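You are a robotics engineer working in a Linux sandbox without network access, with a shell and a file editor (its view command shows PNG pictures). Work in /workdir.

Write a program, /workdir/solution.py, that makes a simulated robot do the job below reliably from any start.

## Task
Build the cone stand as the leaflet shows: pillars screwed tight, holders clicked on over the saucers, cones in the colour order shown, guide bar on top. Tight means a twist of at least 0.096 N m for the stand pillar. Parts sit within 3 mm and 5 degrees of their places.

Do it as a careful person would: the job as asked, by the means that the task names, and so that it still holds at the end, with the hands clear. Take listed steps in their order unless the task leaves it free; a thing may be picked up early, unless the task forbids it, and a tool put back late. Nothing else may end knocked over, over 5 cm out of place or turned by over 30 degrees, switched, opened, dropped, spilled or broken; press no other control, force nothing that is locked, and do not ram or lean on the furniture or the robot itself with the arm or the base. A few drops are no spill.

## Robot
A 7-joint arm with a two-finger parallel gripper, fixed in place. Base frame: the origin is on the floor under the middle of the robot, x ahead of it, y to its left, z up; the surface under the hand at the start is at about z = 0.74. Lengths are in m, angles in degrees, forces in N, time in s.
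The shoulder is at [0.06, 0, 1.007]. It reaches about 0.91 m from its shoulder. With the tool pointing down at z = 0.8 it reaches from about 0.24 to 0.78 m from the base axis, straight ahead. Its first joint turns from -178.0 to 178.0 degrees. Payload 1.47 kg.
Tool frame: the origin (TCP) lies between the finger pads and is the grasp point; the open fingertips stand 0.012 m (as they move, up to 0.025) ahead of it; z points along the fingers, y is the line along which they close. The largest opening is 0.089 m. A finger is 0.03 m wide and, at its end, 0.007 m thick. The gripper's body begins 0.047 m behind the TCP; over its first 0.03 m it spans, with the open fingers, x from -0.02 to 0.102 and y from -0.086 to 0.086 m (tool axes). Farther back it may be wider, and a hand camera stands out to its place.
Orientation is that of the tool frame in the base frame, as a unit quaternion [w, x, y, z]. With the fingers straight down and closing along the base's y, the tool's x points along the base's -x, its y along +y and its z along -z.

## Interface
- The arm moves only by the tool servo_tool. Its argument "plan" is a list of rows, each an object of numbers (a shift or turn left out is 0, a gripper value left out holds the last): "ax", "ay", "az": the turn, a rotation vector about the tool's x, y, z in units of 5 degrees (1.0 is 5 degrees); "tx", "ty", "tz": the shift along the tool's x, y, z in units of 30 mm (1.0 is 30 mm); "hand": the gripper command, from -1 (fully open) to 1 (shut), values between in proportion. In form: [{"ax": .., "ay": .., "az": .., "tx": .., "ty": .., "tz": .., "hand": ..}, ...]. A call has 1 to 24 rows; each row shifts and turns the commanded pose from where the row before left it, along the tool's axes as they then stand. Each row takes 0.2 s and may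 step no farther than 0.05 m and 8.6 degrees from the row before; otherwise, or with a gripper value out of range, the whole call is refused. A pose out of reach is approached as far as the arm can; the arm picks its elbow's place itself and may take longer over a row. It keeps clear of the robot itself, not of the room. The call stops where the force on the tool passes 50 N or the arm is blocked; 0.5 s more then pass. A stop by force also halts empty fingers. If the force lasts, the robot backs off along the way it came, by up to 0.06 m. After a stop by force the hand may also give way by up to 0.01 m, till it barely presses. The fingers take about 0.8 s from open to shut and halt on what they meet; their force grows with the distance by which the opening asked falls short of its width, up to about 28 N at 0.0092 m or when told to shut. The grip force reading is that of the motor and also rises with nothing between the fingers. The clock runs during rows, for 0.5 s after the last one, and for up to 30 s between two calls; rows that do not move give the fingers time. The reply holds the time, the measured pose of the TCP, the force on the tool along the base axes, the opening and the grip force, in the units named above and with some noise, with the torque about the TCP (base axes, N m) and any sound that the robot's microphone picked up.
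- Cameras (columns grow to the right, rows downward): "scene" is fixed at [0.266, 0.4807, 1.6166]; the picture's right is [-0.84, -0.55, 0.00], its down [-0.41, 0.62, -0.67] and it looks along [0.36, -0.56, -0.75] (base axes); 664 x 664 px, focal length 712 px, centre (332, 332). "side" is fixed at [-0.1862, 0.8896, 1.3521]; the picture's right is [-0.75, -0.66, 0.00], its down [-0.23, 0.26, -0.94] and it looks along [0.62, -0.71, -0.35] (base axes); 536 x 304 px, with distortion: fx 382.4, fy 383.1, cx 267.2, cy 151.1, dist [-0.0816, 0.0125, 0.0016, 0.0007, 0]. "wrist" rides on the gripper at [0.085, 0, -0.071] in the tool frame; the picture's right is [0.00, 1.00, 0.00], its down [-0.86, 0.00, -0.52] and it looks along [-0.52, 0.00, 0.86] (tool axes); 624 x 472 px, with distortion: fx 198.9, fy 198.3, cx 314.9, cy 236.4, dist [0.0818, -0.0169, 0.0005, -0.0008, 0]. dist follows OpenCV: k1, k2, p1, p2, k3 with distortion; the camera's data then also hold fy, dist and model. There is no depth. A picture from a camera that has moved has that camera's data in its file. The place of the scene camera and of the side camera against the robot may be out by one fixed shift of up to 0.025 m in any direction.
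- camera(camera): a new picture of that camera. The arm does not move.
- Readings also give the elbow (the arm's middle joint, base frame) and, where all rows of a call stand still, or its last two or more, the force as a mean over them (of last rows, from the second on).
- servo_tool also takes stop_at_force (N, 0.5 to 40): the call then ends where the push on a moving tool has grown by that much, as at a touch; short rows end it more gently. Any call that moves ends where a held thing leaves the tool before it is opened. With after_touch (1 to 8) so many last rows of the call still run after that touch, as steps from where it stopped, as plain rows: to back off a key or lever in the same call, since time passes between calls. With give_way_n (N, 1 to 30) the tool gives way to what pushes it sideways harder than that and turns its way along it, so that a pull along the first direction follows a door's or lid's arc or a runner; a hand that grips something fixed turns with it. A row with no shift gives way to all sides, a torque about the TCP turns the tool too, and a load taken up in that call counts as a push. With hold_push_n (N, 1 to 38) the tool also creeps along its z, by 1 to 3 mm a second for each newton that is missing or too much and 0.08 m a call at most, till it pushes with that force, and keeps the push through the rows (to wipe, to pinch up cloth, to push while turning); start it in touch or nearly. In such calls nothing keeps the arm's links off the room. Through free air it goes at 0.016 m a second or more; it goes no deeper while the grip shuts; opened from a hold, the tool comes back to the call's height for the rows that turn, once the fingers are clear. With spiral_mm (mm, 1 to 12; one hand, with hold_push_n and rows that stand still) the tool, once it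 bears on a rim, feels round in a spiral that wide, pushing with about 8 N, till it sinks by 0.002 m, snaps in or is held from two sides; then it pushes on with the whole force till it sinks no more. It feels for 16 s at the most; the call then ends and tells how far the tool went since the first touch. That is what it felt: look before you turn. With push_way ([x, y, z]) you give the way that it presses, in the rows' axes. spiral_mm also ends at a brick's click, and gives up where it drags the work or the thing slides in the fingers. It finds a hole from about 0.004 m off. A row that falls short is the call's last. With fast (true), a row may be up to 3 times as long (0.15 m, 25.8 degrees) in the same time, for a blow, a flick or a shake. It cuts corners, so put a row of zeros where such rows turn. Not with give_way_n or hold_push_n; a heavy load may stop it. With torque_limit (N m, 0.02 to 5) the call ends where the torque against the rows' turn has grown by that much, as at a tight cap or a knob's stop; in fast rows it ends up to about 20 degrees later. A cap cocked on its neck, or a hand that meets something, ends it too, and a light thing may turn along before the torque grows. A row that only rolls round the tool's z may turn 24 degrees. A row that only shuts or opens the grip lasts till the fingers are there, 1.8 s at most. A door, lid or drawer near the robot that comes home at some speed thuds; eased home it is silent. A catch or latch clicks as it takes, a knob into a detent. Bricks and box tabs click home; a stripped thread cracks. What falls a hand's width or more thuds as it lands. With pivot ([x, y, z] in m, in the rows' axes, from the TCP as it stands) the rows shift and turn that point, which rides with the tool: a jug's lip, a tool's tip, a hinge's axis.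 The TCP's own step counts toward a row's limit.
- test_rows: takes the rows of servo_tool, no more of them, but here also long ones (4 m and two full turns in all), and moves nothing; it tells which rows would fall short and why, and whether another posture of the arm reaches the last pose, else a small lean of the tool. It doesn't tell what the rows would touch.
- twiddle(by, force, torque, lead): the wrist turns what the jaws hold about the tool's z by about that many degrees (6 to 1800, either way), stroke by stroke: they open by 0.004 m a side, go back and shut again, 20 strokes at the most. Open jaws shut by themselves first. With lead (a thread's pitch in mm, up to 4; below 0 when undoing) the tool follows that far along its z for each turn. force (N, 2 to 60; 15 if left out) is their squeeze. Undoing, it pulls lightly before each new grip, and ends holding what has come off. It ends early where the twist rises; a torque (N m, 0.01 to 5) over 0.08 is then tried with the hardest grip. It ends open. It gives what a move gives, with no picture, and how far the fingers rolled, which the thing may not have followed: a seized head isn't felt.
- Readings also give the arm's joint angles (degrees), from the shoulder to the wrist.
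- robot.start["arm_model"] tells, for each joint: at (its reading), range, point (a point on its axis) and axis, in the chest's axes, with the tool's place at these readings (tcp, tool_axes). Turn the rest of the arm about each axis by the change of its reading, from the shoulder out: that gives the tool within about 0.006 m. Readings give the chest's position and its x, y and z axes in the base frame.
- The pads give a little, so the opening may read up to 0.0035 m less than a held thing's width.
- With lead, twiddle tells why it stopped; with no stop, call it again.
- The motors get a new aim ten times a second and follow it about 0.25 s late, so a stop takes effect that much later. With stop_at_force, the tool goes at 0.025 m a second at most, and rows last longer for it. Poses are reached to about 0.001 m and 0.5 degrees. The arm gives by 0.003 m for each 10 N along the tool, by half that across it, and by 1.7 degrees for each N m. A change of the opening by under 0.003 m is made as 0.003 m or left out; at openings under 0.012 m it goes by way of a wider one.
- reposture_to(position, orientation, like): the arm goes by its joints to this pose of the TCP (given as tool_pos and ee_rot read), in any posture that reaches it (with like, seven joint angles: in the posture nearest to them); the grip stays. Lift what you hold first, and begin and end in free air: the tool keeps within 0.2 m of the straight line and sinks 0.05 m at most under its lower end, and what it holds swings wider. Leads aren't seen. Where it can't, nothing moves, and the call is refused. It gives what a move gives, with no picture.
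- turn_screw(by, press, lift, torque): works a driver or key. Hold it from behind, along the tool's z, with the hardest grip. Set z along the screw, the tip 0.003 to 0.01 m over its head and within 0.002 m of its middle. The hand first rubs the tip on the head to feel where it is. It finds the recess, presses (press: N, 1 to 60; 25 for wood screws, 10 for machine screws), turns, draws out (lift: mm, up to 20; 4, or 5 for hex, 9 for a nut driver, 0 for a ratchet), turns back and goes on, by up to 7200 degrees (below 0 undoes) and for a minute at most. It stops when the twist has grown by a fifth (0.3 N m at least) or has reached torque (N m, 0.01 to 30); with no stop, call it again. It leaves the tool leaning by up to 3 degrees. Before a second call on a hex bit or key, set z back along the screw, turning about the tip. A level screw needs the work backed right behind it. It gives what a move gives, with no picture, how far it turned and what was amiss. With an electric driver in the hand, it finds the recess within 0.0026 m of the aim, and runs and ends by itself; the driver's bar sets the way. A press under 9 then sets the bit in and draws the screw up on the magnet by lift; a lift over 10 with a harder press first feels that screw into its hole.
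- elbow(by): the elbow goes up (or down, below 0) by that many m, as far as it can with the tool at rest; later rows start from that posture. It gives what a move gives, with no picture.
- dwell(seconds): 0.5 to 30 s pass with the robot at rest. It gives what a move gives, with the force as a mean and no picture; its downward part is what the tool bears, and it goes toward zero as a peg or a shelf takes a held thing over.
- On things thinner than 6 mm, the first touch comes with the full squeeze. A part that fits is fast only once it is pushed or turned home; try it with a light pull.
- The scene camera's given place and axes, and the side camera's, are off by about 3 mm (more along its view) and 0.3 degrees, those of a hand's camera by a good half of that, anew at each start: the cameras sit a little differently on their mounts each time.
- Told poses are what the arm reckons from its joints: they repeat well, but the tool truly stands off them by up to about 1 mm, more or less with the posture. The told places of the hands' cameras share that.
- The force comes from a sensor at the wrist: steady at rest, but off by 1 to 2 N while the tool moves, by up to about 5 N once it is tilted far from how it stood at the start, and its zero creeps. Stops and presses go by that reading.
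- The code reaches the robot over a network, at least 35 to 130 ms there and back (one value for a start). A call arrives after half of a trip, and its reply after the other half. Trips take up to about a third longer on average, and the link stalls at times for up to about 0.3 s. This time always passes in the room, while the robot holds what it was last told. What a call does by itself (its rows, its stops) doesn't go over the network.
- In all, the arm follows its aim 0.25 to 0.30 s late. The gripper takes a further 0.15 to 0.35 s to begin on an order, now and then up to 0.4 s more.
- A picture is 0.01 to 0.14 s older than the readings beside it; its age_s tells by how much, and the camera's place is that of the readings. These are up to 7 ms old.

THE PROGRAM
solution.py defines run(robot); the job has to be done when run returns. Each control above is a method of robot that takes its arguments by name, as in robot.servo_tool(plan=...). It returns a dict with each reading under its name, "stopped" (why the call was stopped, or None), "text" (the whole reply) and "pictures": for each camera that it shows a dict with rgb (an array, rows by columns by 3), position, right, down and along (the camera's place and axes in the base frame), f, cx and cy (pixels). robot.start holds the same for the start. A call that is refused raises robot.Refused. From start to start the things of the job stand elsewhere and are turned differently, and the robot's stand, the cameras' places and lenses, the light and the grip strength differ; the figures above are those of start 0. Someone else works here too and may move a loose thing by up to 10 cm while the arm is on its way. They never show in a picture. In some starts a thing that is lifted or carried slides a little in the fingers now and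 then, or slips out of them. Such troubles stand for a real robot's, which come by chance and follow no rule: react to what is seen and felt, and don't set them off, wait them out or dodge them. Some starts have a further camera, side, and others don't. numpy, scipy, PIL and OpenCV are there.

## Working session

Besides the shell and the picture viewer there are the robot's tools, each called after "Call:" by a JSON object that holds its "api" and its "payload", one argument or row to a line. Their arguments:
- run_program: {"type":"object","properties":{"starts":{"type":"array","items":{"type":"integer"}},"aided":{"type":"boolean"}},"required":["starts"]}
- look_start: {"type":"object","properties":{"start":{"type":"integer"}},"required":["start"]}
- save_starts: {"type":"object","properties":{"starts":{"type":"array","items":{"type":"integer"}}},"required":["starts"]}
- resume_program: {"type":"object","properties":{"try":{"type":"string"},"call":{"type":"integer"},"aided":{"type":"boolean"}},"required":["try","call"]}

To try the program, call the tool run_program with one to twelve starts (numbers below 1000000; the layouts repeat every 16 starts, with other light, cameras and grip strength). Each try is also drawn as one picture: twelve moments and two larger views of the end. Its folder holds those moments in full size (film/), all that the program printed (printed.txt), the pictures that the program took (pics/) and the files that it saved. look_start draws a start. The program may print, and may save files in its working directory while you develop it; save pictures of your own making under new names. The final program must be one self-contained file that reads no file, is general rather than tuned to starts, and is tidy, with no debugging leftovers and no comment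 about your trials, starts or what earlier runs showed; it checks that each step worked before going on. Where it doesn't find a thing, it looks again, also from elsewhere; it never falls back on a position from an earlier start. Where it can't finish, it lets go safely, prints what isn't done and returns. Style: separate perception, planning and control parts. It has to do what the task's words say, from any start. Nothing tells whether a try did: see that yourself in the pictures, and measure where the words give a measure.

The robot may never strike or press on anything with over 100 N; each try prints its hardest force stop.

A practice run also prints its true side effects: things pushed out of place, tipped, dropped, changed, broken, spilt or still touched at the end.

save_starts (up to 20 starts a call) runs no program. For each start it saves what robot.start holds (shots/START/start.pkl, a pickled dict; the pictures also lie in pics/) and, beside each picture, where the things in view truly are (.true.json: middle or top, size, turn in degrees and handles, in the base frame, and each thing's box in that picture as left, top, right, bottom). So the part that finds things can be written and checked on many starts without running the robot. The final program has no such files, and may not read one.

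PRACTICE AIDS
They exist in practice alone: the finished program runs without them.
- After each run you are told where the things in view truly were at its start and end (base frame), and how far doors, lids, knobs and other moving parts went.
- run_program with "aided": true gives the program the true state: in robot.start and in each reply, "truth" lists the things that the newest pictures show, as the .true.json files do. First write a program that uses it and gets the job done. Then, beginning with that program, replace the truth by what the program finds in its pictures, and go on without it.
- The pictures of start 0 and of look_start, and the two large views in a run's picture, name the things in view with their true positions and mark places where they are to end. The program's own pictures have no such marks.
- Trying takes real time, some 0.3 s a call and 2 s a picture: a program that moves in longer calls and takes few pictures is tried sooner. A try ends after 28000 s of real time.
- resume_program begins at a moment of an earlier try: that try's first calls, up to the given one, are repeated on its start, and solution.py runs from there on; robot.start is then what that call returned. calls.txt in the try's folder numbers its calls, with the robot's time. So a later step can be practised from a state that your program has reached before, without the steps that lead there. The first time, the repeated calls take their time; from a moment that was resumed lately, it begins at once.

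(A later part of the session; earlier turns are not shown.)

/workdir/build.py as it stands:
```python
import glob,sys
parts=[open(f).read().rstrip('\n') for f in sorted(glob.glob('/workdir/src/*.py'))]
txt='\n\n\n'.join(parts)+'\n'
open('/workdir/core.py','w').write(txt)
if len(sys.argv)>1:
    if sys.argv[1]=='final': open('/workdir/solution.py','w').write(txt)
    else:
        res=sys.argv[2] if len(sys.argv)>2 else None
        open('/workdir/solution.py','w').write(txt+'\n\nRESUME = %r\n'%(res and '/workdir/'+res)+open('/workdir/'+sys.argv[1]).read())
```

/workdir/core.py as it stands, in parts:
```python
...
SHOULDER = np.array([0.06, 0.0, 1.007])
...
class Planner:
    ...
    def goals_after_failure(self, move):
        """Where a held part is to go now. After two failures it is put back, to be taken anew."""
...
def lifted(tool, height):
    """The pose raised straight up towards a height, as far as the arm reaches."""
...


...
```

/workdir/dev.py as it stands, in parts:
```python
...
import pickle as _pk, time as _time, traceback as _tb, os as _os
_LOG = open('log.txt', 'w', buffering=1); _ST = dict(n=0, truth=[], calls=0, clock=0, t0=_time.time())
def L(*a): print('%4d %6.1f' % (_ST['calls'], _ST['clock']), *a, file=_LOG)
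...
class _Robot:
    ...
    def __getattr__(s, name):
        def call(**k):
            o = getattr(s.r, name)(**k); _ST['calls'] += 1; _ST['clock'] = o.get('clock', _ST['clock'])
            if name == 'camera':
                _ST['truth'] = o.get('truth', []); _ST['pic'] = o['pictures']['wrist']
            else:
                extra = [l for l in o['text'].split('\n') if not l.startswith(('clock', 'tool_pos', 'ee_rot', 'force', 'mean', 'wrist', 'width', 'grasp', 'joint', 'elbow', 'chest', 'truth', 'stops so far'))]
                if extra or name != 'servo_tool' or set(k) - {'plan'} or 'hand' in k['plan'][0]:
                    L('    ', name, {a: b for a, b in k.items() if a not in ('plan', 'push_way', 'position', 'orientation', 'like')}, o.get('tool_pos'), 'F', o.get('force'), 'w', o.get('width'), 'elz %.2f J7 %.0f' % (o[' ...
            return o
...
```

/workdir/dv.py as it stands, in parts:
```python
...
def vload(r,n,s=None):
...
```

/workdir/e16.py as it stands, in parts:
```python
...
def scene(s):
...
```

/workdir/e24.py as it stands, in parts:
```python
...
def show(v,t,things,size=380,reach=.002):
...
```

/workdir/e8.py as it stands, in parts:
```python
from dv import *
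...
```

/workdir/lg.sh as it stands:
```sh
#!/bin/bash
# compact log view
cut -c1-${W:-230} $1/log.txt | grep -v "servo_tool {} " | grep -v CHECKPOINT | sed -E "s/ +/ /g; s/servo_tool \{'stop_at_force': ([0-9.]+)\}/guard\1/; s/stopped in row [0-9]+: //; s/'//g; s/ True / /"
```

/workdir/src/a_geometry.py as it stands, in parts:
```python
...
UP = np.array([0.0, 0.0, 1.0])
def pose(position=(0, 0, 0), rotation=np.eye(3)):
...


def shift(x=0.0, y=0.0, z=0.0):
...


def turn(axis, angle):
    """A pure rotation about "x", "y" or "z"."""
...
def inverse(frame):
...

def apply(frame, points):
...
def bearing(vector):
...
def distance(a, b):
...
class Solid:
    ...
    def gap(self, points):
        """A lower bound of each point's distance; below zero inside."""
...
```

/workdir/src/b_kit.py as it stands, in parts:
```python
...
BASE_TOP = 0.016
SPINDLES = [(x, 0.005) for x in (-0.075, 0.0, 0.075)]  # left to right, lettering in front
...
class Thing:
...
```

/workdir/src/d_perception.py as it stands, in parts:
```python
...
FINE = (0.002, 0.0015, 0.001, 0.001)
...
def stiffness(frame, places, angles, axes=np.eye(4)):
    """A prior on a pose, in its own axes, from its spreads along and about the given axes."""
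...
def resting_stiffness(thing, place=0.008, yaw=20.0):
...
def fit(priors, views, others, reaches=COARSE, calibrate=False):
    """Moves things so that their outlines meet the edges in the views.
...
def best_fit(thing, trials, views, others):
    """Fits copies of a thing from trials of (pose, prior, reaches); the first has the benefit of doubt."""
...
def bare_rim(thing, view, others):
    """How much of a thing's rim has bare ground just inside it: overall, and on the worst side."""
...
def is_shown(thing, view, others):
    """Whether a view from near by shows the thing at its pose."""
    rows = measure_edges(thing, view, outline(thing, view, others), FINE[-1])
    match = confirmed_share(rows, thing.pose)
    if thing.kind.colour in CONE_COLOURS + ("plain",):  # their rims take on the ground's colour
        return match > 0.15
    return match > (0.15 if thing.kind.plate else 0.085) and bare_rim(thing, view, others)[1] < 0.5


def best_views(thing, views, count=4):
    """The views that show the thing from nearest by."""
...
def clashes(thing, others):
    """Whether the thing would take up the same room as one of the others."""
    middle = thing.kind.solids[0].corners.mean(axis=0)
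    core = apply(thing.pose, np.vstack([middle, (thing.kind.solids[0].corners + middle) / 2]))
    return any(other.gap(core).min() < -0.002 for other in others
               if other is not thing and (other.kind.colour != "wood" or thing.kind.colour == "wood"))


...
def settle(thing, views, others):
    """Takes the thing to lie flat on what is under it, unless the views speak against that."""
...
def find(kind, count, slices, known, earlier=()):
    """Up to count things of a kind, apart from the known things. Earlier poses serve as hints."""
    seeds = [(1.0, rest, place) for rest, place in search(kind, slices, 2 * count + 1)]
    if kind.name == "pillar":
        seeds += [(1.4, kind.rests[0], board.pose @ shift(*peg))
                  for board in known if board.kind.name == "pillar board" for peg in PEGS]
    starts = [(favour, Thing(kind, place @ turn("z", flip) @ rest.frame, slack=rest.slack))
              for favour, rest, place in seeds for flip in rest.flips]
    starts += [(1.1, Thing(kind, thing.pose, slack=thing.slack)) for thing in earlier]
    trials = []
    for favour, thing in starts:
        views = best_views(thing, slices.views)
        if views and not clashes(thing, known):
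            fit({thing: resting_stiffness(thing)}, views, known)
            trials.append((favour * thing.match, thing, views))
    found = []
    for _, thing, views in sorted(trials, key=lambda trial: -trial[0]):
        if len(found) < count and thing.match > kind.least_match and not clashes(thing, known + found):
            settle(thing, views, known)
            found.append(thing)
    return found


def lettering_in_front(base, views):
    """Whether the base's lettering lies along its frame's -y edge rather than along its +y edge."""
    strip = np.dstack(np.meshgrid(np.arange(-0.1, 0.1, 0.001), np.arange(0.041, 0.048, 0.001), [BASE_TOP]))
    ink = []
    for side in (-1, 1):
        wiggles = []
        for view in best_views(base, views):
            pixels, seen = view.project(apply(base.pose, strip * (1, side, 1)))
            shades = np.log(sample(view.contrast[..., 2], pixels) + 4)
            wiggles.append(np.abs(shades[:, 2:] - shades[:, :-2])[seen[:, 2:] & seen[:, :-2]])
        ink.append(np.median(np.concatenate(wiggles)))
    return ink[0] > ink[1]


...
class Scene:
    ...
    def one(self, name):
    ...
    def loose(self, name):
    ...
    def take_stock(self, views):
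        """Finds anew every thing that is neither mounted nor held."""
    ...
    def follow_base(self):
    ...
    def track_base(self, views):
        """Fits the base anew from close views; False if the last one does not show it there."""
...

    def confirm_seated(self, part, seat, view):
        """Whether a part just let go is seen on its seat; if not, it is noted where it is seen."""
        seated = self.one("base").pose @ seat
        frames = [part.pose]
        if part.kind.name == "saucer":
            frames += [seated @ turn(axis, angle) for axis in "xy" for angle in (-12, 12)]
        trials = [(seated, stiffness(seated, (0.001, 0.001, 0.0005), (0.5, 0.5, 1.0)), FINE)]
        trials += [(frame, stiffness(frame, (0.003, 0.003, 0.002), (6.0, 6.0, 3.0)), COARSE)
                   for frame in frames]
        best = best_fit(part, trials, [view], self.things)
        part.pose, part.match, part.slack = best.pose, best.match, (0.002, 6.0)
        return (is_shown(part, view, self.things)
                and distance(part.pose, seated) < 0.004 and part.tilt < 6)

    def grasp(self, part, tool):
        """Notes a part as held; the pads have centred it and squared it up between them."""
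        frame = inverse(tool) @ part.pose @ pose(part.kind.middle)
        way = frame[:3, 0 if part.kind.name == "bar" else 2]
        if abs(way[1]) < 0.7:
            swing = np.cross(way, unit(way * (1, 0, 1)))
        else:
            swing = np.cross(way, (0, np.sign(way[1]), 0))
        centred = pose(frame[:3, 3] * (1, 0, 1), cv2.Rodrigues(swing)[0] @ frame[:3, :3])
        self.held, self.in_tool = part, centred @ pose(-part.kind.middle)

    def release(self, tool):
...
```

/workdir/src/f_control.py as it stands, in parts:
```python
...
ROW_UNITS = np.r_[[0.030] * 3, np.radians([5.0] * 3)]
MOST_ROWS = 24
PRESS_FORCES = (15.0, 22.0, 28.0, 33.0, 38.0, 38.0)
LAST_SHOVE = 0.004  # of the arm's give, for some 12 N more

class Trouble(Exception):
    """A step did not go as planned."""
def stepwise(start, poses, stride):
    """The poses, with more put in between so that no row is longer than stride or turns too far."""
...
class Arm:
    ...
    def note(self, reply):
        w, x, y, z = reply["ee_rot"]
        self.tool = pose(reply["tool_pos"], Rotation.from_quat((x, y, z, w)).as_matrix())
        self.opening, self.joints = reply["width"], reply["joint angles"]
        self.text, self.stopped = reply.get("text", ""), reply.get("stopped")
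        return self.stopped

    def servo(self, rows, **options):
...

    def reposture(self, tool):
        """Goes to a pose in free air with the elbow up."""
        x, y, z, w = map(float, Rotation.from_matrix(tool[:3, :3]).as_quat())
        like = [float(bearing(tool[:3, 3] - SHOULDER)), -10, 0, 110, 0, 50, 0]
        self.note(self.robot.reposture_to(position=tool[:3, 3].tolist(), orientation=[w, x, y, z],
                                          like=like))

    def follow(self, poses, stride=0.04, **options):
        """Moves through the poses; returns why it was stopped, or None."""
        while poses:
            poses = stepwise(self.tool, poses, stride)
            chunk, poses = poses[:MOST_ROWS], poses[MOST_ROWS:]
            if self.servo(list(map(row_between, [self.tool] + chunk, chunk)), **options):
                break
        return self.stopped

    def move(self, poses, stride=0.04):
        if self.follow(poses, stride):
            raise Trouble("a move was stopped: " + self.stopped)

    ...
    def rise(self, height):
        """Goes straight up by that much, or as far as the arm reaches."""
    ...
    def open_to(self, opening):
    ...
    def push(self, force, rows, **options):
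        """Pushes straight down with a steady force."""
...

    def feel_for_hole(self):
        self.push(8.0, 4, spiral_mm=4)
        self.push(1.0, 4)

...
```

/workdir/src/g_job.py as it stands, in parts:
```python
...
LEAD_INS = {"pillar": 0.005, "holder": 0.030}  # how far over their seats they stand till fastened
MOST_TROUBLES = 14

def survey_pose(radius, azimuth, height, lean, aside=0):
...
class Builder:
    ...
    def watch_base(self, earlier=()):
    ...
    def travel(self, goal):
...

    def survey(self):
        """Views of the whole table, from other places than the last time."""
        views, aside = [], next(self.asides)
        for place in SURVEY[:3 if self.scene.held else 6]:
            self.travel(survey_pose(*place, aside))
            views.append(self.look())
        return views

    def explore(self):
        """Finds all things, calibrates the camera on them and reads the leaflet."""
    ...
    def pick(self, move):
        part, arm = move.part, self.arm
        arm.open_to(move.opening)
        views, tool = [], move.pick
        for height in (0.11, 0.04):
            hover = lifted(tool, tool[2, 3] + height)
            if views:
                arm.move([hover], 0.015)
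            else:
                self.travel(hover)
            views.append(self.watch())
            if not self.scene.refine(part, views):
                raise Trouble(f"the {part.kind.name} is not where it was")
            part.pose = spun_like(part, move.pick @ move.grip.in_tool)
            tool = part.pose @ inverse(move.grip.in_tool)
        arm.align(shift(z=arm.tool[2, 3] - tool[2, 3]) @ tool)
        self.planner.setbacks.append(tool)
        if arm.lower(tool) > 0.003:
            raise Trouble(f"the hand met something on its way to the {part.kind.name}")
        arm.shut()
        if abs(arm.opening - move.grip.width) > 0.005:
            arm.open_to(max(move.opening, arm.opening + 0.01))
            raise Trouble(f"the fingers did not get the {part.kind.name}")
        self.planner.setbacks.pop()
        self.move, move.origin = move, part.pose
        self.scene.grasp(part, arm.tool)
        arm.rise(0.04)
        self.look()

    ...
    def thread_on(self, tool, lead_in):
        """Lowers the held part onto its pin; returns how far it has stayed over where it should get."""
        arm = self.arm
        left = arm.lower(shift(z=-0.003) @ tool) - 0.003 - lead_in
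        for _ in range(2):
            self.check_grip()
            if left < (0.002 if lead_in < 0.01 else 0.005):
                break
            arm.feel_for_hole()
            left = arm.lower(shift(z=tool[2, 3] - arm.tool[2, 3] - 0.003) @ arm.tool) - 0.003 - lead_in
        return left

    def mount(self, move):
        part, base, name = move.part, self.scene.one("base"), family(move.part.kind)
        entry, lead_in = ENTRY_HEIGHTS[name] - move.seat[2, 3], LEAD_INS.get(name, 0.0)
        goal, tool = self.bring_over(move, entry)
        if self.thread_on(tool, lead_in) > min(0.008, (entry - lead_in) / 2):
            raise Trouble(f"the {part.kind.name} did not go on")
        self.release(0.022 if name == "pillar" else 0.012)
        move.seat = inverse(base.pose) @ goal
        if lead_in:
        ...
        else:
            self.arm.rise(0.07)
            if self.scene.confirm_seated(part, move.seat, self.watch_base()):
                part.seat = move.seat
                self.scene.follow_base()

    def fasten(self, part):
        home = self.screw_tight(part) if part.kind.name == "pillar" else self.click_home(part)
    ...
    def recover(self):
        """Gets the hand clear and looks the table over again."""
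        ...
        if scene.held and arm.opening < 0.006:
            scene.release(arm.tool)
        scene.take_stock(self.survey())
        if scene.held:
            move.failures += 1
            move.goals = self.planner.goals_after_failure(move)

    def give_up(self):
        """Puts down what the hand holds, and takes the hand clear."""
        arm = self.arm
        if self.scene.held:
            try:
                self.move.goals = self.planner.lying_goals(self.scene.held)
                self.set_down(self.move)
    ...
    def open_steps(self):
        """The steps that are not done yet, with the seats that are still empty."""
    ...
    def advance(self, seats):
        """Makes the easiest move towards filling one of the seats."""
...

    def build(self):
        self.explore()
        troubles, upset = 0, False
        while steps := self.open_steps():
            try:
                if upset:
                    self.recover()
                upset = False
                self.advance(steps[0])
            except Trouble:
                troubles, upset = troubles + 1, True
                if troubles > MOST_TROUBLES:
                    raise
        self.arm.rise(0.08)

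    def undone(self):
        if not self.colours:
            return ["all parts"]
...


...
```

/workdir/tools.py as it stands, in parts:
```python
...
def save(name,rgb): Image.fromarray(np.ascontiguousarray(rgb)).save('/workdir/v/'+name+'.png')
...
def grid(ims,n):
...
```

```bash
cd /workdir; ./lg.sh runs/021_start2 | awk '$1>=100 && $1<175' | cut -c1-190
```

```text
 100 369.7 v33 held s0.25 saucer m0.33 err [ 1.9 0.5 -0.1] tilt 0/1 <- [ 1.9 0.5 -0.1] tilt 0/1
 100 369.7 v33 track base m0.57 err [ 1.3 0.7 -0.3] tilt 0/0 yaw -0.4
 101 375.1 guard4.0 [0.5512, 0.0159, 0.7834] F [0.1, 0.0, 0.1] w 0.058 elz 1.26 J7 8 TOUCH
 101 375.1 lowered, left 3.4 mm, xy off [0.2 0.4]
 104 378.0 v34 track base m0.51 err [ 1.3 0.6 -0.3] tilt 0/0 yaw -0.4
 104 378.0 v34 seated saucer m0.29 err [ 1.5 0.3 -0.2] tilt 0/0
 104 378.0 PICK saucer [0.51 0.162 0.754] mount cost 1.9 lean 8 w 0.058
 107 383.2 v35 refine saucer m0.37 err [ 0.7 1.1 -1.1] tilt 2/0
 109 385.0 v36 refine saucer m0.36 err [ 0.9 1.3 -0.3] tilt 2/0
 113 390.9 guard4.0 [0.5082, 0.1608, 0.7761] F [0.4, 0.2, -0.1] w 0.078 elz 1.27 J7 10 
 113 390.9 lowered, left 0.2 mm, xy off [-0.5 0.1]
 116 394.4 v37 held s0.29 saucer m0.35 err [1.2 0.2 0. ] tilt 1/0 <- [ 1.3 0. -0.1] tilt 1/0
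 119 401.4 v38 held s0.24 saucer m0.27 err [ 1.5 -0. 0.7] tilt 0/1 <- [ 1.5 -0.2 0.7] tilt 0/1
 119 401.4 v38 track base m0.47 err [ 1.6 0.6 -0.3] tilt 0/0 yaw -0.4
 121 402.6 v39 held s0.26 saucer m0.27 err [ 1.2 0.2 -0.7] tilt 0/1 <- [ 1.2 0.2 -0.8] tilt 0/1
 121 402.6 v39 track base m0.45 err [ 1.7 0.3 -0.3] tilt 0/0 yaw -0.4
 122 407.5 guard4.0 [0.624, 0.0255, 0.7869] F [-0.2, 0.0, 0.1] w 0.058 elz 1.24 J7 46 TOUCH
 122 407.5 lowered, left 6.9 mm, xy off [ 0.6 -0.7]
 123 425.0 servo_tool {hold_push_n: 8.0, spiral_mm: 4} [0.6214, 0.0258, 0.7816] F [2.3, -3.1, 8.1] w 0.058 elz 1.24 J7 48 the tool went since the first touch: [-0.0024, -0.0005, -0.0014]
 124 426.4 servo_tool {hold_push_n: 1.0} [0.6214, 0.0259, 0.7817] F [6.8, -2.9, 0.3] w 0.058 elz 1.24 J7 48 
 125 427.6 guard4.0 [0.6214, 0.0259, 0.7816] F [0.7, 0.1, 0.4] w 0.058 elz 1.24 J7 48 TOUCH
 125 427.6 lowered, left 1.6 mm, xy off [0. 0.]
 128 430.6 v40 track base m0.53 err [ 1.9 -0.4 -0.3] tilt 0/0 yaw 0.4
 128 430.6 v40 seated False saucer m0.35 err [ 2.8 0.6 -0.2] tilt 11/0
 128 430.6 PICK saucer [0.625 0.025 0.762] mount cost 3.6 lean 24 w 0.058
 132 439.8 v41 refine saucer m0.34 err [ 2.4 0.7 -0. ] tilt 7/0
 134 441.6 v42 refine saucer m0.37 err [2.3 0.9 0.1] tilt 7/0
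 136 446.2 guard4.0 [0.6233, 0.0281, 0.7837] F [-0.1, 0.1, -0.3] w 0.0775 elz 1.25 J7 -78 
 136 446.2 lowered, left -0.8 mm, xy off [-0. -0.1]
 139 449.4 v43 held s0.30 saucer m0.43 err [ 1.6 -0.5 -0.6] tilt 6/0 <- [2.1 0.7 0.1] tilt 7/0
 142 457.9 v44 held s0.25 saucer m0.31 err [ 0.8 -0.9 -0.9] tilt 0/6 <- [ 0.8 -0.9 -0.8] tilt 0/6
 142 457.9 v44 track base m0.47 err [ 1.9 -0.4 -0.3] tilt 0/0 yaw 0.3
 144 459.2 v45 held s0.26 saucer m0.33 err [ 0.9 -0.4 -0.3] tilt 0/6 <- [ 0.8 -0.4 -0.3] tilt 0/6
 144 459.2 v45 track base m0.50 err [ 1.9 -0.4 -0.4] tilt 0/0 yaw 0.4
 145 464.2 guard4.0 [0.6271, 0.0231, 0.7898] F [0.0, 0.3, 0.5] w 0.058 elz 1.24 J7 57 TOUCH
 145 464.2 lowered, left 7.2 mm, xy off [-0.1 0.9]
 146 474.8 servo_tool {hold_push_n: 8.0, spiral_mm: 4} [0.6256, 0.0216, 0.7843] F [0.4, 0.8, 0.1] w 0.0576 elz 1.24 J7 59 the tool went since the first touch: [-0.0011, -0.0015, -0.0055] | i
 147 476.1 servo_tool {hold_push_n: 1.0} [0.6256, 0.0216, 0.7843] F [-0.2, 0.3, 2.2] w 0.0576 elz 1.24 J7 59 
 148 476.9 guard4.0 [0.6257, 0.0217, 0.7842] F [-0.7, 0.2, 4.2] w 0.0576 elz 1.24 J7 59 
 148 476.9 lowered, left 1.6 mm, xy off [0.1 0.1]
 151 480.3 v46 track base m0.53 err [ 1.7 -0.4 -0.4] tilt 0/0 yaw 0.4
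 151 480.3 v46 seated False saucer m0.37 err [ 2.3 -0. -0.2] tilt 10/0
 151 480.3 PICK saucer [0.624 0.024 0.762] mount cost 3.4 lean 3 w 0.058
 155 489.4 v47 refine saucer m0.45 err [ 1.6 -0.6 -0.3] tilt 5/0
 157 491.2 v48 refine saucer m0.50 err [ 1.4 -0.7 0.3] tilt 2/0
 159 495.2 guard4.0 [0.6195, 0.0191, 0.7937] F [0.1, -0.1, 0.0] w 0.0775 elz 1.23 J7 132 TOUCH
 159 495.2 lowered, left 9.6 mm, xy off [-0.1 0.1]
 159 495.2 TROUBLE the hand met something on its way to the saucer
 173 520.1 STOCK missing [saucer] lea0.41 pil0.54 con0.39 bas0.53 sau0.29 sau0.36 pil0.29 pil0.39 bar0.48 hol0.41 hol0.38 hol0.36 red0.50 tea0.44 yel0.47
 173 520.1 TROUBLE no part for the next step is found within reach
```

```bash
cd /workdir; sed -n '186,196p;222,226p;244,250p' runs/021_start0/calls.txt | cut -c1-200; awk '$1>183 && $1<262' runs/021_start0/log.txt | grep -v "^ *2[3][0-9]" | cut -c1-330 | sed -n '1,12p;40,52p'; wc -l runs/021_start0/log.txt; tail -2 runs/021_start0/log.txt | cut -c1-400
```

```text
186 544.1 s servo_tool
187 544.3 s camera
188 545.2 s servo_tool
189 545.3 s camera
190 546.4 s servo_tool
191 547.2 s servo_tool
192 548.1 s servo_tool
193 549.5 s servo_tool
194 551.0 s servo_tool
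195 552.2 s servo_tool
196 553.5 s servo_tool
222 582.4 s servo_tool
223 583.5 s servo_tool
224 584.5 s servo_tool
225 586.1 s servo_tool
226 587.2 s servo_tool
244 621.2 s camera
245 622.2 s servo_tool
246 623.0 s servo_tool
247 623.9 s servo_tool
248 625.0 s servo_tool
249 626.0 s servo_tool
250 627.1 s servo_tool
 184  539.2      servo_tool {} [0.6578, -0.0254, 0.9047] F [-0.2, -0.3, 0.0] w 0.0511 elz 1.21 J7 -126 
 185  543.3      servo_tool {} [0.6334, -0.2054, 1.0001] F [0.2, -0.6, 0.2] w 0.0511 elz 1.14 J7 -133 out of reach, approached as far as the arm can: row 15 (row 15: joint 1 at its end (1 is at the shoulder); short by 0.014 m and 2.0 degrees)
 186  544.1      servo_tool {} [0.6313, -0.2069, 1.0001] F [-0.9, -0.7, -0.2] w 0.0511 elz 1.14 J7 -134 out of reach, approached as far as the arm can: row 1 (row 1: joint 1 at its end (1 is at the shoulder); short by 0.037 m and 6.0 degrees)
 187  544.1   v52 refine True holder m0.31 err [ 0.7  0.2 -0.5] tilt 96/96
 188  545.2      servo_tool {} [0.629, -0.2118, 0.9937] F [-0.2, -0.9, -0.3] w 0.0511 elz 1.13 J7 -134 out of reach, approached as far as the arm can: row 1 (row 1: joint 1 at its end (1 is at the shoulder); short by 0.006 m and 1.0 degrees)
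 189  545.2   v53 refine True holder m0.34 err [ 0.6  0.1 -0.5] tilt 96/96
 190  546.4      servo_tool {} [0.6279, -0.2125, 0.9937] F [-0.4, -1.0, -0.6] w 0.0511 elz 1.13 J7 -135 out of reach, approached as far as the arm can: row 1 (row 1: joint 1 at its end (1 is at the shoulder); short by 0.013 m and 2.0 degrees)
 191  547.2      servo_tool {} [0.6264, -0.2133, 0.994] F [-0.4, -0.5, 0.1] w 0.0511 elz 1.13 J7 -135 out of reach, approached as far as the arm can: row 1 (row 1: joint 1 at its end (1 is at the shoulder); short by 0.013 m and 2.0 degrees)
 192  548.1      servo_tool {} [0.6264, -0.2149, 0.994] F [-0.6, -0.5, -0.3] w 0.0511 elz 1.13 J7 -135 out of reach, approached as far as the arm can: row 1 (row 1: joint 1 at its end (1 is at the shoulder); short by 0.013 m and 2.0 degrees)
 193  549.5      servo_tool {'stop_at_force': 4.0} [0.6228, -0.219, 0.9874] F [-0.3, -0.3, 0.1] w 0.0511 elz 1.13 J7 -136 out of reach, approached as far as the arm can: row 4 (row 4: joint 1 at its end (1 is at the shoulder); short by 0.004 m and 1.0 degrees)
 194  551.0      servo_tool {'stop_at_force': 4.0} [0.6223, -0.2221, 0.9816] F [-0.1, -0.8, -0.2] w 0.0511 elz 1.12 J7 -136 out of reach, approached as far as the arm can: row 4 (row 4: joint 1 at its end (1 is at the shoulder); short by 0.005 m and 1.0 degrees)
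 195  552.2      servo_tool {'stop_at_force': 4.0} [0.6201, -0.2246, 0.9765] F [-0.6, -0.6, 0.0] w 0.0511 elz 1.12 J7 -137 out of reach, approached as far as the arm can: row 3 (row 3: joint 1 at its end (1 is at the shoulder); short by 0.004 m and 1.0 degrees)
 223  583.5      servo_tool {'stop_at_force': 4.0} [0.6089, -0.2405, 0.9374] F [12.3, -3.1, 27.3] w 0.0558 elz 1.10 J7 -144 out of reach, approached as far as the arm can: row 2 (row 2: joint 1 at its end (1 is at the shoulder); short by 0.005 m and 1.0 degrees)
 224  584.5      servo_tool {'stop_at_force': 4.0} [0.6079, -0.241, 0.937] F [12.9, -2.9, 28.8] w 0.0558 elz 1.10 J7 -145 out of reach, approached as far as the arm can: row 2 (row 2: joint 1 at its end (1 is at the shoulder); short by 0.005 m and 1.0 degrees)
 225  586.1      servo_tool {'stop_at_force': 4.0} [0.6079, -0.2434, 0.9374] F [4.3, -2.8, 1.6] w 0.0523 elz 1.10 J7 -145 stopped in row 5: TOUCH
 225  586.1    lowered, left 160.5 mm, xy off [ 57.2 137.4]
 225  586.1 TROUBLE the hand met something on its way to the holder
 226  587.2      servo_tool {} [0.6081, -0.241, 0.9484] F [3.5, -2.2, 0.1] w 0.0519 elz 1.11 J7 -144 out of reach, approached as far as the arm can: row 2 (row 2: joint 1 at its end (1 is at the shoulder); short by 0.007 m and 0.0 degrees)
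 227  588.2      servo_tool {} [0.6073, -0.2394, 0.9555] F [-0.2, -0.5, -0.2] w 0.0511 elz 1.11 J7 -144 out of reach, approached as far as the arm can: row 1 (row 1: joint 1 at its end (1 is at the shoulder); short by 0.019 m and 0.0 degrees)
 240  616.4      servo_tool {} [0.6584, -0.2789, 1.0009] F [-0.5, -0.4, -0.4] w 0.0511 elz 1.07 J7 -35 
 241  619.8      servo_tool {} [0.601, -0.3386, 0.942] F [0.0, -0.7, 0.0] w 0.0511 elz 1.12 J7 8 out of reach, approached as far as the arm can: row 12 (row 12: joint 1 at its end (1 is at the shoulder); short by 0.004 m and 2.0 degrees)
 242  619.8   v60 refine True holder m0.20 err [-0.5  0.  -0.5] tilt 96/96
 243  621.1      servo_tool {} [0.6009, -0.3375, 0.94] F [-0.8, -1.2, -0.3] w 0.0511 elz 1.12 J7 8 out of reach, approached as far as the arm can: row 1 (row 1: joint 1 at its end (1 is at the shoulder); short by 0.014 m and 5.0 degrees)
 244  621.1   v61 refine True holder m0.23 err [-0.3  0.  -0.5] tilt 96/96
 245  622.2      servo_tool {} [0.6011, -0.3374, 0.9404] F [-0.1, -1.0, -0.2] w 0.0511 elz 1.12 J7 9 out of reach, approached as far as the arm can: row 1 (row 1: joint 1 at its end (1 is at the shoulder); short by 0.011 m and 7.0 degrees)
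26326 runs/021_start0/log.txt
26377 46893.6      servo_tool {'stop_at_force': 4.0} [0.5724, -0.3027, 0.8077] F [2.2, -0.6, -5.0] w 0.0511 elz 1.03 J7 27 out of reach, approached as far as the arm can: row 1 (row 1: joint 1 at its end (1 is at the shoulder); short by 0.003 m and 1.0 degrees)
26378 46894.4      servo_tool {'stop_at_force': 4.0} [0.5724, -0.3027, 0.8077] F [2.1, -0.4, -5.1] w 0.0511 elz 1.03 J7 27 out of reach, approached as far as the arm can: row 1 (row 1: joint 1 at its end (1 is at the shoulder); short by 0.003 m and 1.0 degrees)
```

```bash
cd /workdir; cat > e28.py <<'E'
from e24 import *
ims=[]
for n in (40,46,34):
    v,sc,d=vload(21,n,2); b=sc.one('base'); sc.track_base([v])
    t=min([t for t in sc.things if t.kind.name=='saucer'],key=lambda t:np.linalg.norm(t.middle-v.tool[:3,3]+UP*.08))
    seat=min([shift(*at,BASE_TOP) for at in SPINDLES],key=lambda s:distance(b.pose@s,t.pose)); t.pose=b.pose@seat
    best=best_fit(t,[(t.pose,stiffness(t.pose,(.001,.001,.0005),(.5,.5,1)),FINE)],[v],sc.things); print(best.support,best.match,bare_rim(best,v,[]))
    t.pose=best.pose; ims.append(show(v,t,sc.things)[0])
save('a',grid(ims,3))
E
python e28.py; for s in 3 7; do ./lg.sh runs/021_start$s | grep -E "hold_push" | grep -E "snap|spiral|limit" | cut -c1-200; done; ./lg.sh runs/021_start0 | head -200| grep -E "snap|spiral" | cut -c1-200;  ./lg.sh runs/021_start7 | awk '$1>=352 && $1<360' | cut -c1-170
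```

```text
0.23711415486382512 0.23701780985476828 (np.float64(0.016642056294341585), np.float64(0.03986615360166977))
0.22892712636221862 0.23217528861457074 (np.float64(0.01605076398422469), np.float64(0.029358179626296468))
0.240375618296701 0.27701342768590015 (np.float64(0.015634691537316166), np.float64(0.03979396078163795))
 185 523.2 servo_tool {hold_push_n: 33.0, give_way_n: 1.0} [0.6885, 0.0995, 0.8344] F [-0.6, -0.4, 33.7] w 0.0 elz 1.20 J7 -88 heard: snap
 255 635.2 servo_tool {hold_push_n: 22.0, give_way_n: 1.0} [0.684, 0.0247, 0.8345] F [-1.4, -0.3, 21.3] w 0.0 elz 1.20 J7 -7 heard: snap
 323 753.5 servo_tool {hold_push_n: 28.0, give_way_n: 1.0} [0.6754, -0.0456, 0.8344] F [0.4, 0.0, 27.2] w 0.0 elz 1.19 J7 36 heard: snap
 58 212.6 servo_tool {hold_push_n: 8.0, spiral_mm: 4} [0.6842, 0.0639, 0.9049] F [-0.8, 0.0, 1.4] w 0.0168 elz 1.23 J7 14 the tool went since the first touch: [-0.0022, -0.0007, -0.0049] | it sank and
 183 518.1 servo_tool {hold_push_n: 28.0, give_way_n: 1.0} [0.4865, 0.0522, 0.8348] F [-1.8, 0.1, 28.7] w 0.0 elz 1.29 J7 -38 heard: snap
 233 605.6 servo_tool {hold_push_n: 33.0, give_way_n: 1.0} [0.5568, 0.0535, 0.8346] F [-1.5, 0.4, 33.1] w 0.0 elz 1.26 J7 -12 heard: snap
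 307 718.3 servo_tool {hold_push_n: 33.0, give_way_n: 1.0} [0.6231, 0.0548, 0.8346] F [0.6, 0.6, 31.4] w 0.0 elz 1.23 J7 -44 heard: snap
 180 532.7 servo_tool {hold_push_n: 22.0, give_way_n: 1.0} [0.6612, -0.0264, 0.8343] F [-1.6, -0.6, 21.3] w 0.0 elz 1.20 J7 -129 heard: snap
 353 796.7 v90 track base m0.48 err [-0.7 -0.2 -0.5] tilt 0/0 yaw 0.4
 353 796.7 v90 seated red cone m0.50 err [-1.8 -0.3 -0.4] tilt 0/0
 353 796.7 PICK yellow cone [0.618 0.455 0.777] rest cost 4.6 lean 34 w 0.047
 356 803.2 v91 refine yellow cone m0.19 err [-0.2 -0.5 1.5] tilt 78/76
 358 804.9 v92 refine False yellow cone m0.19 err [-0.2 -0.5 1.5] tilt 78/76
 358 804.9 TROUBLE the yellow cone is not where it was
```

View /workdir/v/a.png

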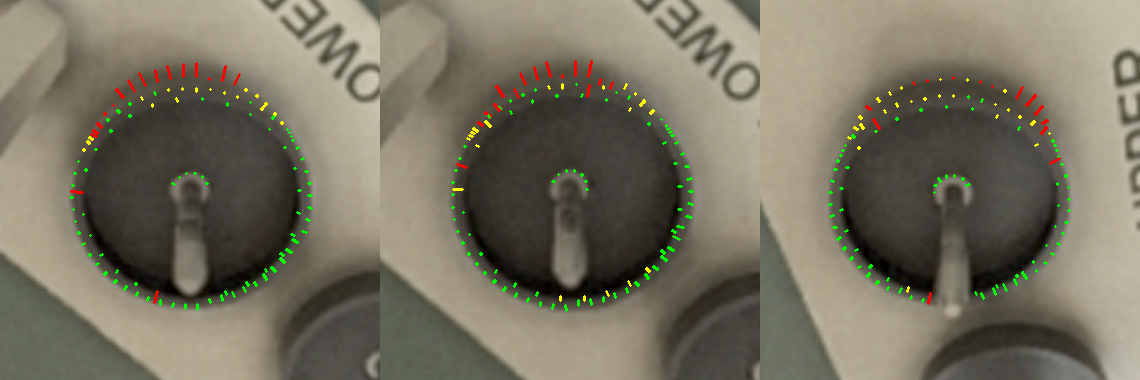

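```bash
cd /workdir; rm -rf runs/021_start0/pics; head -400 runs/021_start0/log.txt > l.tmp; mv l.tmp runs/021_start0/log.txt; python - <<'E'
s=open('src/d_perception.py').read()
a=s.index('    def confirm_seated'); b=s.index('    def grasp')
s=s[:a]+'''    def confirm_seated(self, part, seat, view):
        """Whether a part that was let go is seen on its seat, rather than beside or over it."""
        seated = self.one("base").pose @ seat
        trial = seated, stiffness(seated, (0.0015, 0.0015, 0.0005), (0.5, 0.5, 1.0)), FINE
        best = best_fit(part, [trial], [view], self.things)
        part.match, part.slack = best.match, (0.003, 6.0)
        others = [other for other in self.things if other is not part]
        return is_shown(best, view, others) and distance(best.pose, seated) < 0.004

'''+s[b:]
s=s.replace('''    return any(other.gap(core).min() < -0.002 for other in others
               if other is not thing and (other.kind.colour != "wood" or thing.kind.colour == "wood"))
''','''    return any(other.kind.solids[0].gap(apply(inverse(other.pose), core)).min() < -0.002
               for other in others if other.kind.colour != "wood" or thing.kind.colour == "wood")
''')
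s=s.replace("        return match > 0.15\n","        return match > (0.15 if thing.kind.colour == \"plain\" else 0.12)\n")
open('src/d_perception.py','w').write(s)

s=open('src/f_control.py').read()
a=s.index('    def follow('); b=s.index('    def move(')
s=s[:a]+'''    def follow(self, poses, stride=0.04, **options):
        """Moves through the poses; returns why it was stopped, or None."""
        steps = stepwise(self.tool, poses, stride)
        for first in range(0, len(steps), MOST_ROWS - 2):
            chunk = stepwise(self.tool, steps[first:first + MOST_ROWS - 2], 0.045)[:MOST_ROWS]
            if self.servo(list(map(row_between, [self.tool] + chunk, chunk)), **options):
                break
        return self.stopped

'''+s[b:]
s=s.replace('''        self.text, self.stopped = reply.get("text", ""), reply.get("stopped")
''','''        self.text = reply.get("text", "")
        self.stopped = reply.get("stopped") or ("out of reach" if "out of reach" in self.text else None)
''')
s=s.replace('''    def reposture(self''','''    def is_twisted(self):
        """Whether the upper arm has drifted round its own axis, as it does when it stands upright."""
        return abs(self.joints[2]) > MOST_TWIST

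    def reposture(self''')
s=s.replace('MOST_ROWS = 24\n','MOST_ROWS = 24\nMOST_TWIST = 30.0\n')
open('src/f_control.py','w').write(s)

s=open('src/g_job.py').read()
s=s.replace('''    def survey(self):''','''    def untwist(self):
        """Brings the arm back to its plain posture, high over the table."""
        if self.arm.is_twisted():
            azimuth = np.clip(bearing(self.arm.tool[:3, 3] - SHOULDER), -35, 35)
            free = survey_pose(0.42, azimuth, 1.14 if self.scene.held else 1.06, 0)
            try:
                self.travel(free)
            except Trouble:
                self.arm.follow([lifted(self.arm.tool, free[2, 3])], 0.02)
            self.arm.reposture(free)

    def survey(self):''')
s=s.replace('''        part, arm = move.part, self.arm
        arm.open_to(move.opening)
''','''        part, arm = move.part, self.arm
        self.untwist()
        arm.open_to(move.opening)
''')
s=s.replace('''            scene.release(arm.tool)
        scene.take_stock(self.survey())
''','''            scene.release(arm.tool)
        self.untwist()
        scene.take_stock(self.survey())
''')
s=s.replace('''            arm.feel_for_hole()
''','''            arm.feel_for_hole(4 if left > 0.008 or lead_in else 2)
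''')
s=s.replace('''            self.arm.rise(0.07)
            if self.scene.confirm_seated(part, move.seat, self.watch_base()):
                part.seat = move.seat
                self.scene.follow_base()
''','''            self.arm.rise(0.07)
            if not self.scene.confirm_seated(part, move.seat, self.watch_base()):
                raise Trouble(f"the {part.kind.name} is not seen on its seat")
            part.seat = move.seat
            self.scene.follow_base()
''')
s=s.replace('''        if scene.held:
            move.failures += 1
            move.goals = self.planner.goals_after_failure(move)
''','''        if scene.held:
            move.failures += 1
            move.goals = self.planner.goals_after_failure(move)
        for name, seat in self.open_steps()[0]:
            for part in scene.loose(name) if name not in LEAD_INS else ():
                on_seat = distance(part.pose, scene.one("base").pose @ seat) < 0.004 and part.tilt < 12
                if on_seat and part is not scene.held:
                    part.seat = seat
        scene.follow_base()
''')
a=s.index('    def build(self)'); b=s.index('    def undone')
s=s[:a]+'''    def build(self):
        self.explore()
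        troubles, upset = 0, False
        for _ in range(MOST_MOVES):
            if not self.open_steps():
                self.arm.follow([lifted(self.arm.tool, self.arm.tool[2, 3] + 0.08)], 0.02)
                return
            try:
                self.recover() if upset else self.advance(self.open_steps()[0])
                upset = False
            except Trouble:
                troubles, upset = troubles + 1, True
                if troubles > MOST_TROUBLES:
                    raise
        raise Trouble("it takes too many moves")

'''+s[b:]
s=s.replace('MOST_TROUBLES = 14','MOST_TROUBLES, MOST_MOVES = 12, 70')
open('src/g_job.py','w').write(s)
s=open('src/f_control.py').read()
s=s.replace('''    def feel_for_hole(self):
        self.push(8.0, 4, spiral_mm=4)''','''    def feel_for_hole(self, width_mm):
        self.push(8.0, 4, spiral_mm=width_mm)''')
open('src/f_control.py','w').write(s)
s=open('dev.py').read()
s=s.replace("'elz %.2f J7 %.0f' % (o['elbow'][2], o['joint angles'][6])","'J2 %.0f J3 %.0f J7 %.0f' % (o['joint angles'][1], o['joint angles'][2], o['joint angles'][6])")
s=s.replace("            o = getattr(s.r, name)(**k);","            if _ST['calls'] > 1000 or _time.time() - _ST['t0'] > 1500: raise RuntimeError('watchdog')\n            o = getattr(s.r, name)(**k); _JL.write('%d %s %s %s\\n' % (_ST['calls'] + 1, name, o.get('tool_pos'), o.get('joint angles')));")
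s=s.replace("_LOG = open(","_JL = open('joints.txt', 'w', buffering=1); _LOG = open(")
open('dev.py','w').write(s)
E
grep -n "clashes(" src/*.py | cut -c1-150; python build.py dev.py; python -c "import solution"; grep "END" runs/021_start[237]/log.txt; grep -n "while " src/*.py
```

```text
src/d_perception.py:424:def clashes(thing, others):
src/d_perception.py:476:        if views and not clashes(thing, known):
src/d_perception.py:481:        if len(found) < count and thing.match > kind.least_match and not clashes(thing, known + found):
runs/021_start2/log.txt: 343  879.7 END real 733 s cpu 127
runs/021_start3/log.txt: 448  968.3 END real 847 s cpu 60
runs/021_start7/log.txt: 432  938.7 END real 934 s cpu 62
```

```bash
cd /workdir; python - <<'E'
s=open('src/d_perception.py').read()
a=s.index('    starts = [(favour, Thing(kind, place @ turn'); b=s.index('def lettering_in_front')
s=s[:a]+'''    starts = [(favour, Thing(kind, place @ turn("z", flip) @ rest.frame, slack=rest.slack), known)
              for favour, rest, place in seeds for flip in rest.flips]
    unmounted = [thing for thing in known if thing.seat is None]  # a part may sit over mounted ones
    starts += [(1.1, Thing(kind, thing.pose, slack=thing.slack), unmounted) for thing in earlier]
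    trials = []
    for favour, thing, rivals in starts:
        views = best_views(thing, slices.views)
        if views and not clashes(thing, rivals):
            fit({thing: resting_stiffness(thing)}, views, known)
            if thing.match > kind.least_match and not clashes(thing, rivals):
                trials.append((favour * thing.match, thing, views))
    found = []
    for _, thing, views in sorted(trials, key=lambda trial: -trial[0]):
        if len(found) < count and not clashes(thing, found):
            settle(thing, views, known)
            found.append(thing)
    return found


'''+s[b:]
open('src/d_perception.py','w').write(s)
E
python build.py dev.py; python -c "import solution"; (python e8.py 0 1 2 3 4 5 6 7 > a.log & python e8.py 8 9 10 11 12 13 14 15 > b.log; wait); cat a.log b.log | cut -c1-120
```

```text
S 0 19s [] base [ 0.1  0.  -0.1] yaw -0.2 rty minmatch lea0.28 boa0.23 bar0.41 sau0.32 hol0.26  co0.37 pil0.29
    saucer [ 2.4 -0.1 -2.7] m0.32 tilt 7/17
S 1 17s [] base [-0.3  0.7 -0.1] yaw -0.0 rty minmatch lea0.39 boa0.30 bar0.38 sau0.45 hol0.30  co0.35 pil0.25
S 2 17s [] base [ 1.3  0.7 -0.1] yaw -0.3 rty minmatch lea0.42 boa0.39 bar0.50 sau0.53 hol0.33  co0.42 pil0.33
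S 3 19s [] base [-0.4 -0.2 -0.1] yaw 0.1 rty minmatch lea0.42 boa0.41 bar0.45 sau0.61 hol0.31  co0.41 pil0.24
S 4 19s [] base [-0.7 -0.2 -0.1] yaw 0.4 rty minmatch lea0.25 boa0.43 bar0.43 sau0.39 hol0.34  co0.36 pil0.29
S 5 18s [] base [ 0.5 -0.5 -0.1] yaw -0.3 rty minmatch lea0.40 boa0.40 bar0.42 sau0.40 hol0.33  co0.42 pil0.34
    saucer [ 1.3 -0.2 -2.3] m0.40 tilt 12/16
S 6 18s [] base [ 0.1 -0.4 -0.1] yaw -0.2 rty minmatch lea0.37 boa0.42 bar0.42 sau0.55 hol0.31  co0.35 pil0.27
S 7 17s [] base [-0.3 -1.3 -0.1] yaw 0.2 rty minmatch lea0.24 boa0.33 bar0.38 sau0.53 hol0.31  co0.35 pil0.25
    yellow cone [-0.7 -0.9  2.2] m0.35 tilt 81/76
S 8 19s [] base [ 0.2  0.  -0.1] yaw -0.2 rty minmatch lea0.45 boa0.43 bar0.43 sau0.44 hol0.35  co0.34 pil0.34
S 9 18s [] base [ 0.4  1.2 -0.1] yaw -0.5 rty minmatch lea0.29 boa0.39 bar0.42 sau0.42 hol0.31  co0.35 pil0.26
S 10 18s [] base [-0.8  0.6 -0.1] yaw 0.0 rty minmatch lea0.26 boa0.47 bar0.48 sau0.48 hol0.30  co0.46 pil0.31
S 11 19s [] base [-0.3 -0.3 -0.1] yaw 0.1 rty minmatch lea0.26 boa0.46 bar0.47 sau0.58 hol0.38  co0.48 pil0.30
S 12 19s [] base [ 0.6 -0.5 -0.1] yaw 0.2 rty minmatch lea0.40 boa0.48 bar0.50 sau0.53 hol0.35  co0.52 pil0.36
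S 13 18s [] base [-0.7  1.1 -0.1] yaw -0.1 rty minmatch lea0.42 boa0.38 bar0.33 sau0.38 hol0.32  co0.38 pil0.26
S 14 18s [] base [-0.1 -0.3 -0.2] yaw 0.2 rty minmatch lea0.34 boa0.45 bar0.45 sau0.50 hol0.28  co0.46 pil0.34
S 15 17s [] base [-0.5 -0.9 -0.1] yaw 0.1 rty minmatch lea0.41 boa0.35 bar0.41 sau0.49 hol0.30  co0.29 pil0.28
    yellow cone [ 0.8  0.7 -4.1] m0.29 tilt 96/89
```

Call:
{"api": "run_program", "payload": {
  "starts": [0,4],
  "aided": true
}}

```text
start 0: the program ran to its end; ended at 935 s after 399 calls; force stops 0; side effects: none; picture: runs/022_start0/film.png
truly, at the start (base frame, m): cone stand base middle [0.646, -0.101, 0.774], turned -96.0 degrees; cone saucer middle [0.468, 0.174, 0.754], turned -169.0 degrees; overlocker cone middle [0.711, 0.288, 0.799], turned -75.0 degrees; cone saucer middle [0.619, 0.17, 0.755], turned -109.0 degrees; overlocker cone middle [0.546, 0.261, 0.799], turned 91.0 degrees; cone saucer middle [0.712, 0.15, 0.755], turned 90.0 degrees; overlocker cone middle [0.617, 0.25, 0.799], turned 90.0 degrees; thread guide bar middle [0.617, -0.455, 0.761], turned 0.0 degrees; stand pillar middle [0.637, -0.385, 0.839], turned 90.0 degrees; stand pillar middle [0.717, -0.385, 0.839], turned 90.0 degrees; cone holder middle [0.554, -0.373, 0.764], turned -87.0 degrees; cone holder middle [0.489, -0.345, 0.764], turned -175.0 degrees; cone holder middle [0.538, -0.239, 0.755], turned 45.0 degrees; pillar parts board middle [0.617, -0.38, 0.749], turned -90.0 degrees
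truly, at the end (base frame, m): cone stand base middle [0.648, -0.1, 0.774], turned -95.0 degrees; cone saucer middle [0.647, -0.175, 0.762], turned -148.0 degrees; overlocker cone middle [0.661, -0.025, 0.81], turned -59.0 degrees; cone saucer middle [0.654, -0.099, 0.762], turned 154.0 degrees; overlocker cone middle [0.655, -0.1, 0.81], turned 57.0 degrees; cone saucer middle [0.661, -0.026, 0.762], turned 27.0 degrees; overlocker cone middle [0.647, -0.175, 0.81], turned 16.0 degrees; thread guide bar middle [0.653, -0.1, 0.925], turned -95.0 degrees; stand pillar middle [0.665, 0.027, 0.846], turned 168.0 degrees; stand pillar middle [0.642, -0.228, 0.846], turned 76.0 degrees; cone holder middle [0.653, -0.1, 0.785], turned 75.0 degrees; cone holder middle [0.66, -0.025, 0.785], turned -170.0 degrees; cone holder middle [0.647, -0.175, 0.785], turned 169.0 degrees; cone stand leaflet middle [0.862, -0.089, 0.873], turned -90.0 degrees; pillar parts board middle [0.617, -0.38, 0.749], turned -90.0 degrees
119 TROUBLE the saucer is not where it was
The cone stand is built.
end 399 934.8

start 4: the program ran to its end; ended at 996 s after 457 calls; force stops 0; side effects: none; picture: runs/022_start4/film.png
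truly, at the start (base frame, m): cone stand base middle [0.671, 0.009, 0.774], turned -86.0 degrees; cone saucer middle [0.506, 0.194, 0.754], turned -98.0 degrees; overlocker cone middle [0.744, 0.378, 0.799], turned 120.0 degrees; cone saucer middle [0.617, 0.25, 0.755], turned 90.0 degrees; overlocker cone middle [0.389, 0.284, 0.763], turned 94.0 degrees; cone saucer middle [0.712, 0.25, 0.755], turned 90.0 degrees; overlocker cone middle [0.623, 0.386, 0.799], turned -103.0 degrees; thread guide bar middle [0.617, -0.355, 0.761], turned 0.0 degrees; stand pillar middle [0.637, -0.285, 0.839], turned 90.0 degrees; stand pillar middle [0.717, -0.285, 0.839], turned 90.0 degrees; cone holder middle [0.507, -0.144, 0.755], turned -16.0 degrees; cone holder middle [0.588, -0.286, 0.764], turned -51.0 degrees; cone holder middle [0.677, -0.223, 0.764], turned 28.0 degrees; cone parts board middle [0.617, 0.3, 0.744], turned -90.0 degrees
truly, at the end (base frame, m): cone stand base middle [0.671, 0.009, 0.774], turned -86.0 degrees; cone saucer middle [0.681, -0.065, 0.762], turned -131.0 degrees; overlocker cone middle [0.67, 0.085, 0.81], turned 140.0 degrees; cone saucer middle [0.669, 0.084, 0.762], turned 25.0 degrees; overlocker cone middle [0.676, 0.009, 0.81], turned -67.0 degrees; cone saucer middle [0.676, 0.01, 0.762], turned 28.0 degrees; overlocker cone middle [0.682, -0.065, 0.81], turned -178.0 degrees; thread guide bar middle [0.675, 0.01, 0.925], turned -86.0 degrees; stand pillar middle [0.666, 0.137, 0.846], turned 114.0 degrees; stand pillar middle [0.685, -0.118, 0.846], turned 87.0 degrees; cone holder middle [0.67, 0.084, 0.785], turned 34.0 degrees; cone holder middle [0.681, -0.065, 0.785], turned 71.0 degrees; cone holder middle [0.676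, 0.009, 0.785], turned 131.0 degrees; cone stand leaflet middle [0.862, 0.01, 0.873], turned -90.0 degrees
307 TROUBLE the holder is not where it was
The cone stand is built.
end 457 995.7
```

```bash
cd /workdir; for s in 0 4; do ./lg.sh runs/022_start$s | grep -E -B3 "TROUBLE" | cut -c1-150; ./lg.sh runs/022_start$s | grep -E "reposture|spiral|END" | cut -c1-170;  python - <<E
import re
o=[]
for l in open('runs/022_start$s/joints.txt'):
    n=l.split()[0]; j=eval(l[l.rindex('['):]) if l.strip().endswith(']') and l.count('[')==2 else None
    if j and int(n)%12==0: o.append('%s:%d'%(n,j[2]))
print(' '.join(o))
E
done; python -c "
from tools import *
im=Image.open('runs/022_start0/film.png'); print(im.size)"
```

```text
 114 420.0 PICK saucer [0.47 0.174 0.751] mount cost 1.9 lean 0 w 0.058
 117 427.4 v35 refine saucer m0.22 err [ 2.7 0. -3.3] tilt 6/17
 119 429.3 v36 refine False saucer m0.22 err [ 2.7 0. -3.3] tilt 6/17
 119 429.3 TROUBLE the saucer is not where it was
 1 3.7 reposture_to {} [0.3877, -0.229, 1.0194] F [0.2, -0.3, -0.1] w 0.0889 J2 -38 J3 29 J7 -21 
 21 60.2 reposture_to {} [0.4715, -0.084, 1.0598] F [0.0, -0.1, 0.5] w 0.0889 J2 -11 J3 0 J7 -0 
 37 97.1 servo_tool {hold_push_n: 8.0, spiral_mm: 4} [0.665, 0.0279, 0.9043] F [-0.3, -0.8, 1.1] w 0.0168 J2 29 J3 7 J7 -3 the tool went since the first touch: [-0.0021, 
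 260 684.6 reposture_to {} [0.4746, -0.069, 1.0593] F [0.0, -0.6, 0.4] w 0.0 J2 -12 J3 -0 J7 0 
 282 729.5 reposture_to {} [0.4711, -0.0854, 1.0598] F [0.2, -1.2, 0.4] w 0.0491 J2 -12 J3 0 J7 -0 
 399 934.8 END real 958 s cpu 66
12:25 36:6 60:-15 72:-26 120:7 144:-4 156:-7 168:-26 180:-4 192:-8 204:-5 216:-9 228:-29 240:-32 252:-33 276:-32 288:-1 300:11 312:18 324:2 336:14 348:-3 360:16 372:14 384:-3 396:-11
 302 713.5 lowered, left 8.2 mm, xy off [0.2 0.2]
 304 716.3 PICK holder [ 0.336 -0.317 0.765] mount cost 0.8 lean 7 w 0.029
 307 721.7 v78 refine False holder m0.22 err [ -8.5 -13. 0. ] tilt 0/0
 307 721.7 TROUBLE the holder is not where it was
 1 3.4 reposture_to {} [0.387, -0.2298, 1.0207] F [0.0, 0.1, 0.1] w 0.0889 J2 -38 J3 29 J7 -21 
 21 59.1 reposture_to {} [0.4804, -0.0054, 1.06] F [0.0, 0.0, 0.2] w 0.0889 J2 -11 J3 -0 J7 0 
 211 573.2 reposture_to {} [0.4036, -0.2408, 1.0602] F [0.4, 0.3, 0.0] w 0.0497 J2 -12 J3 -1 J7 0 
 283 687.8 reposture_to {} [0.404, -0.2406, 1.0596] F [0.2, 0.5, 0.5] w 0.0497 J2 -12 J3 -1 J7 0 
 310 727.2 reposture_to {} [0.4044, -0.2409, 1.0603] F [0.0, 0.3, 0.3] w 0.0493 J2 -12 J3 -2 J7 0 
 457 995.7 END real 981 s cpu 71
12:24 60:-2 72:-3 84:7 96:-2 156:-14 168:-4 180:-24 204:-35 228:-24 240:-17 252:-16 264:-27 276:-35 324:-7 336:15 348:6 360:25 372:5 396:27 408:52 420:-26 432:-16 444:-19
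(1280, 1000)
```

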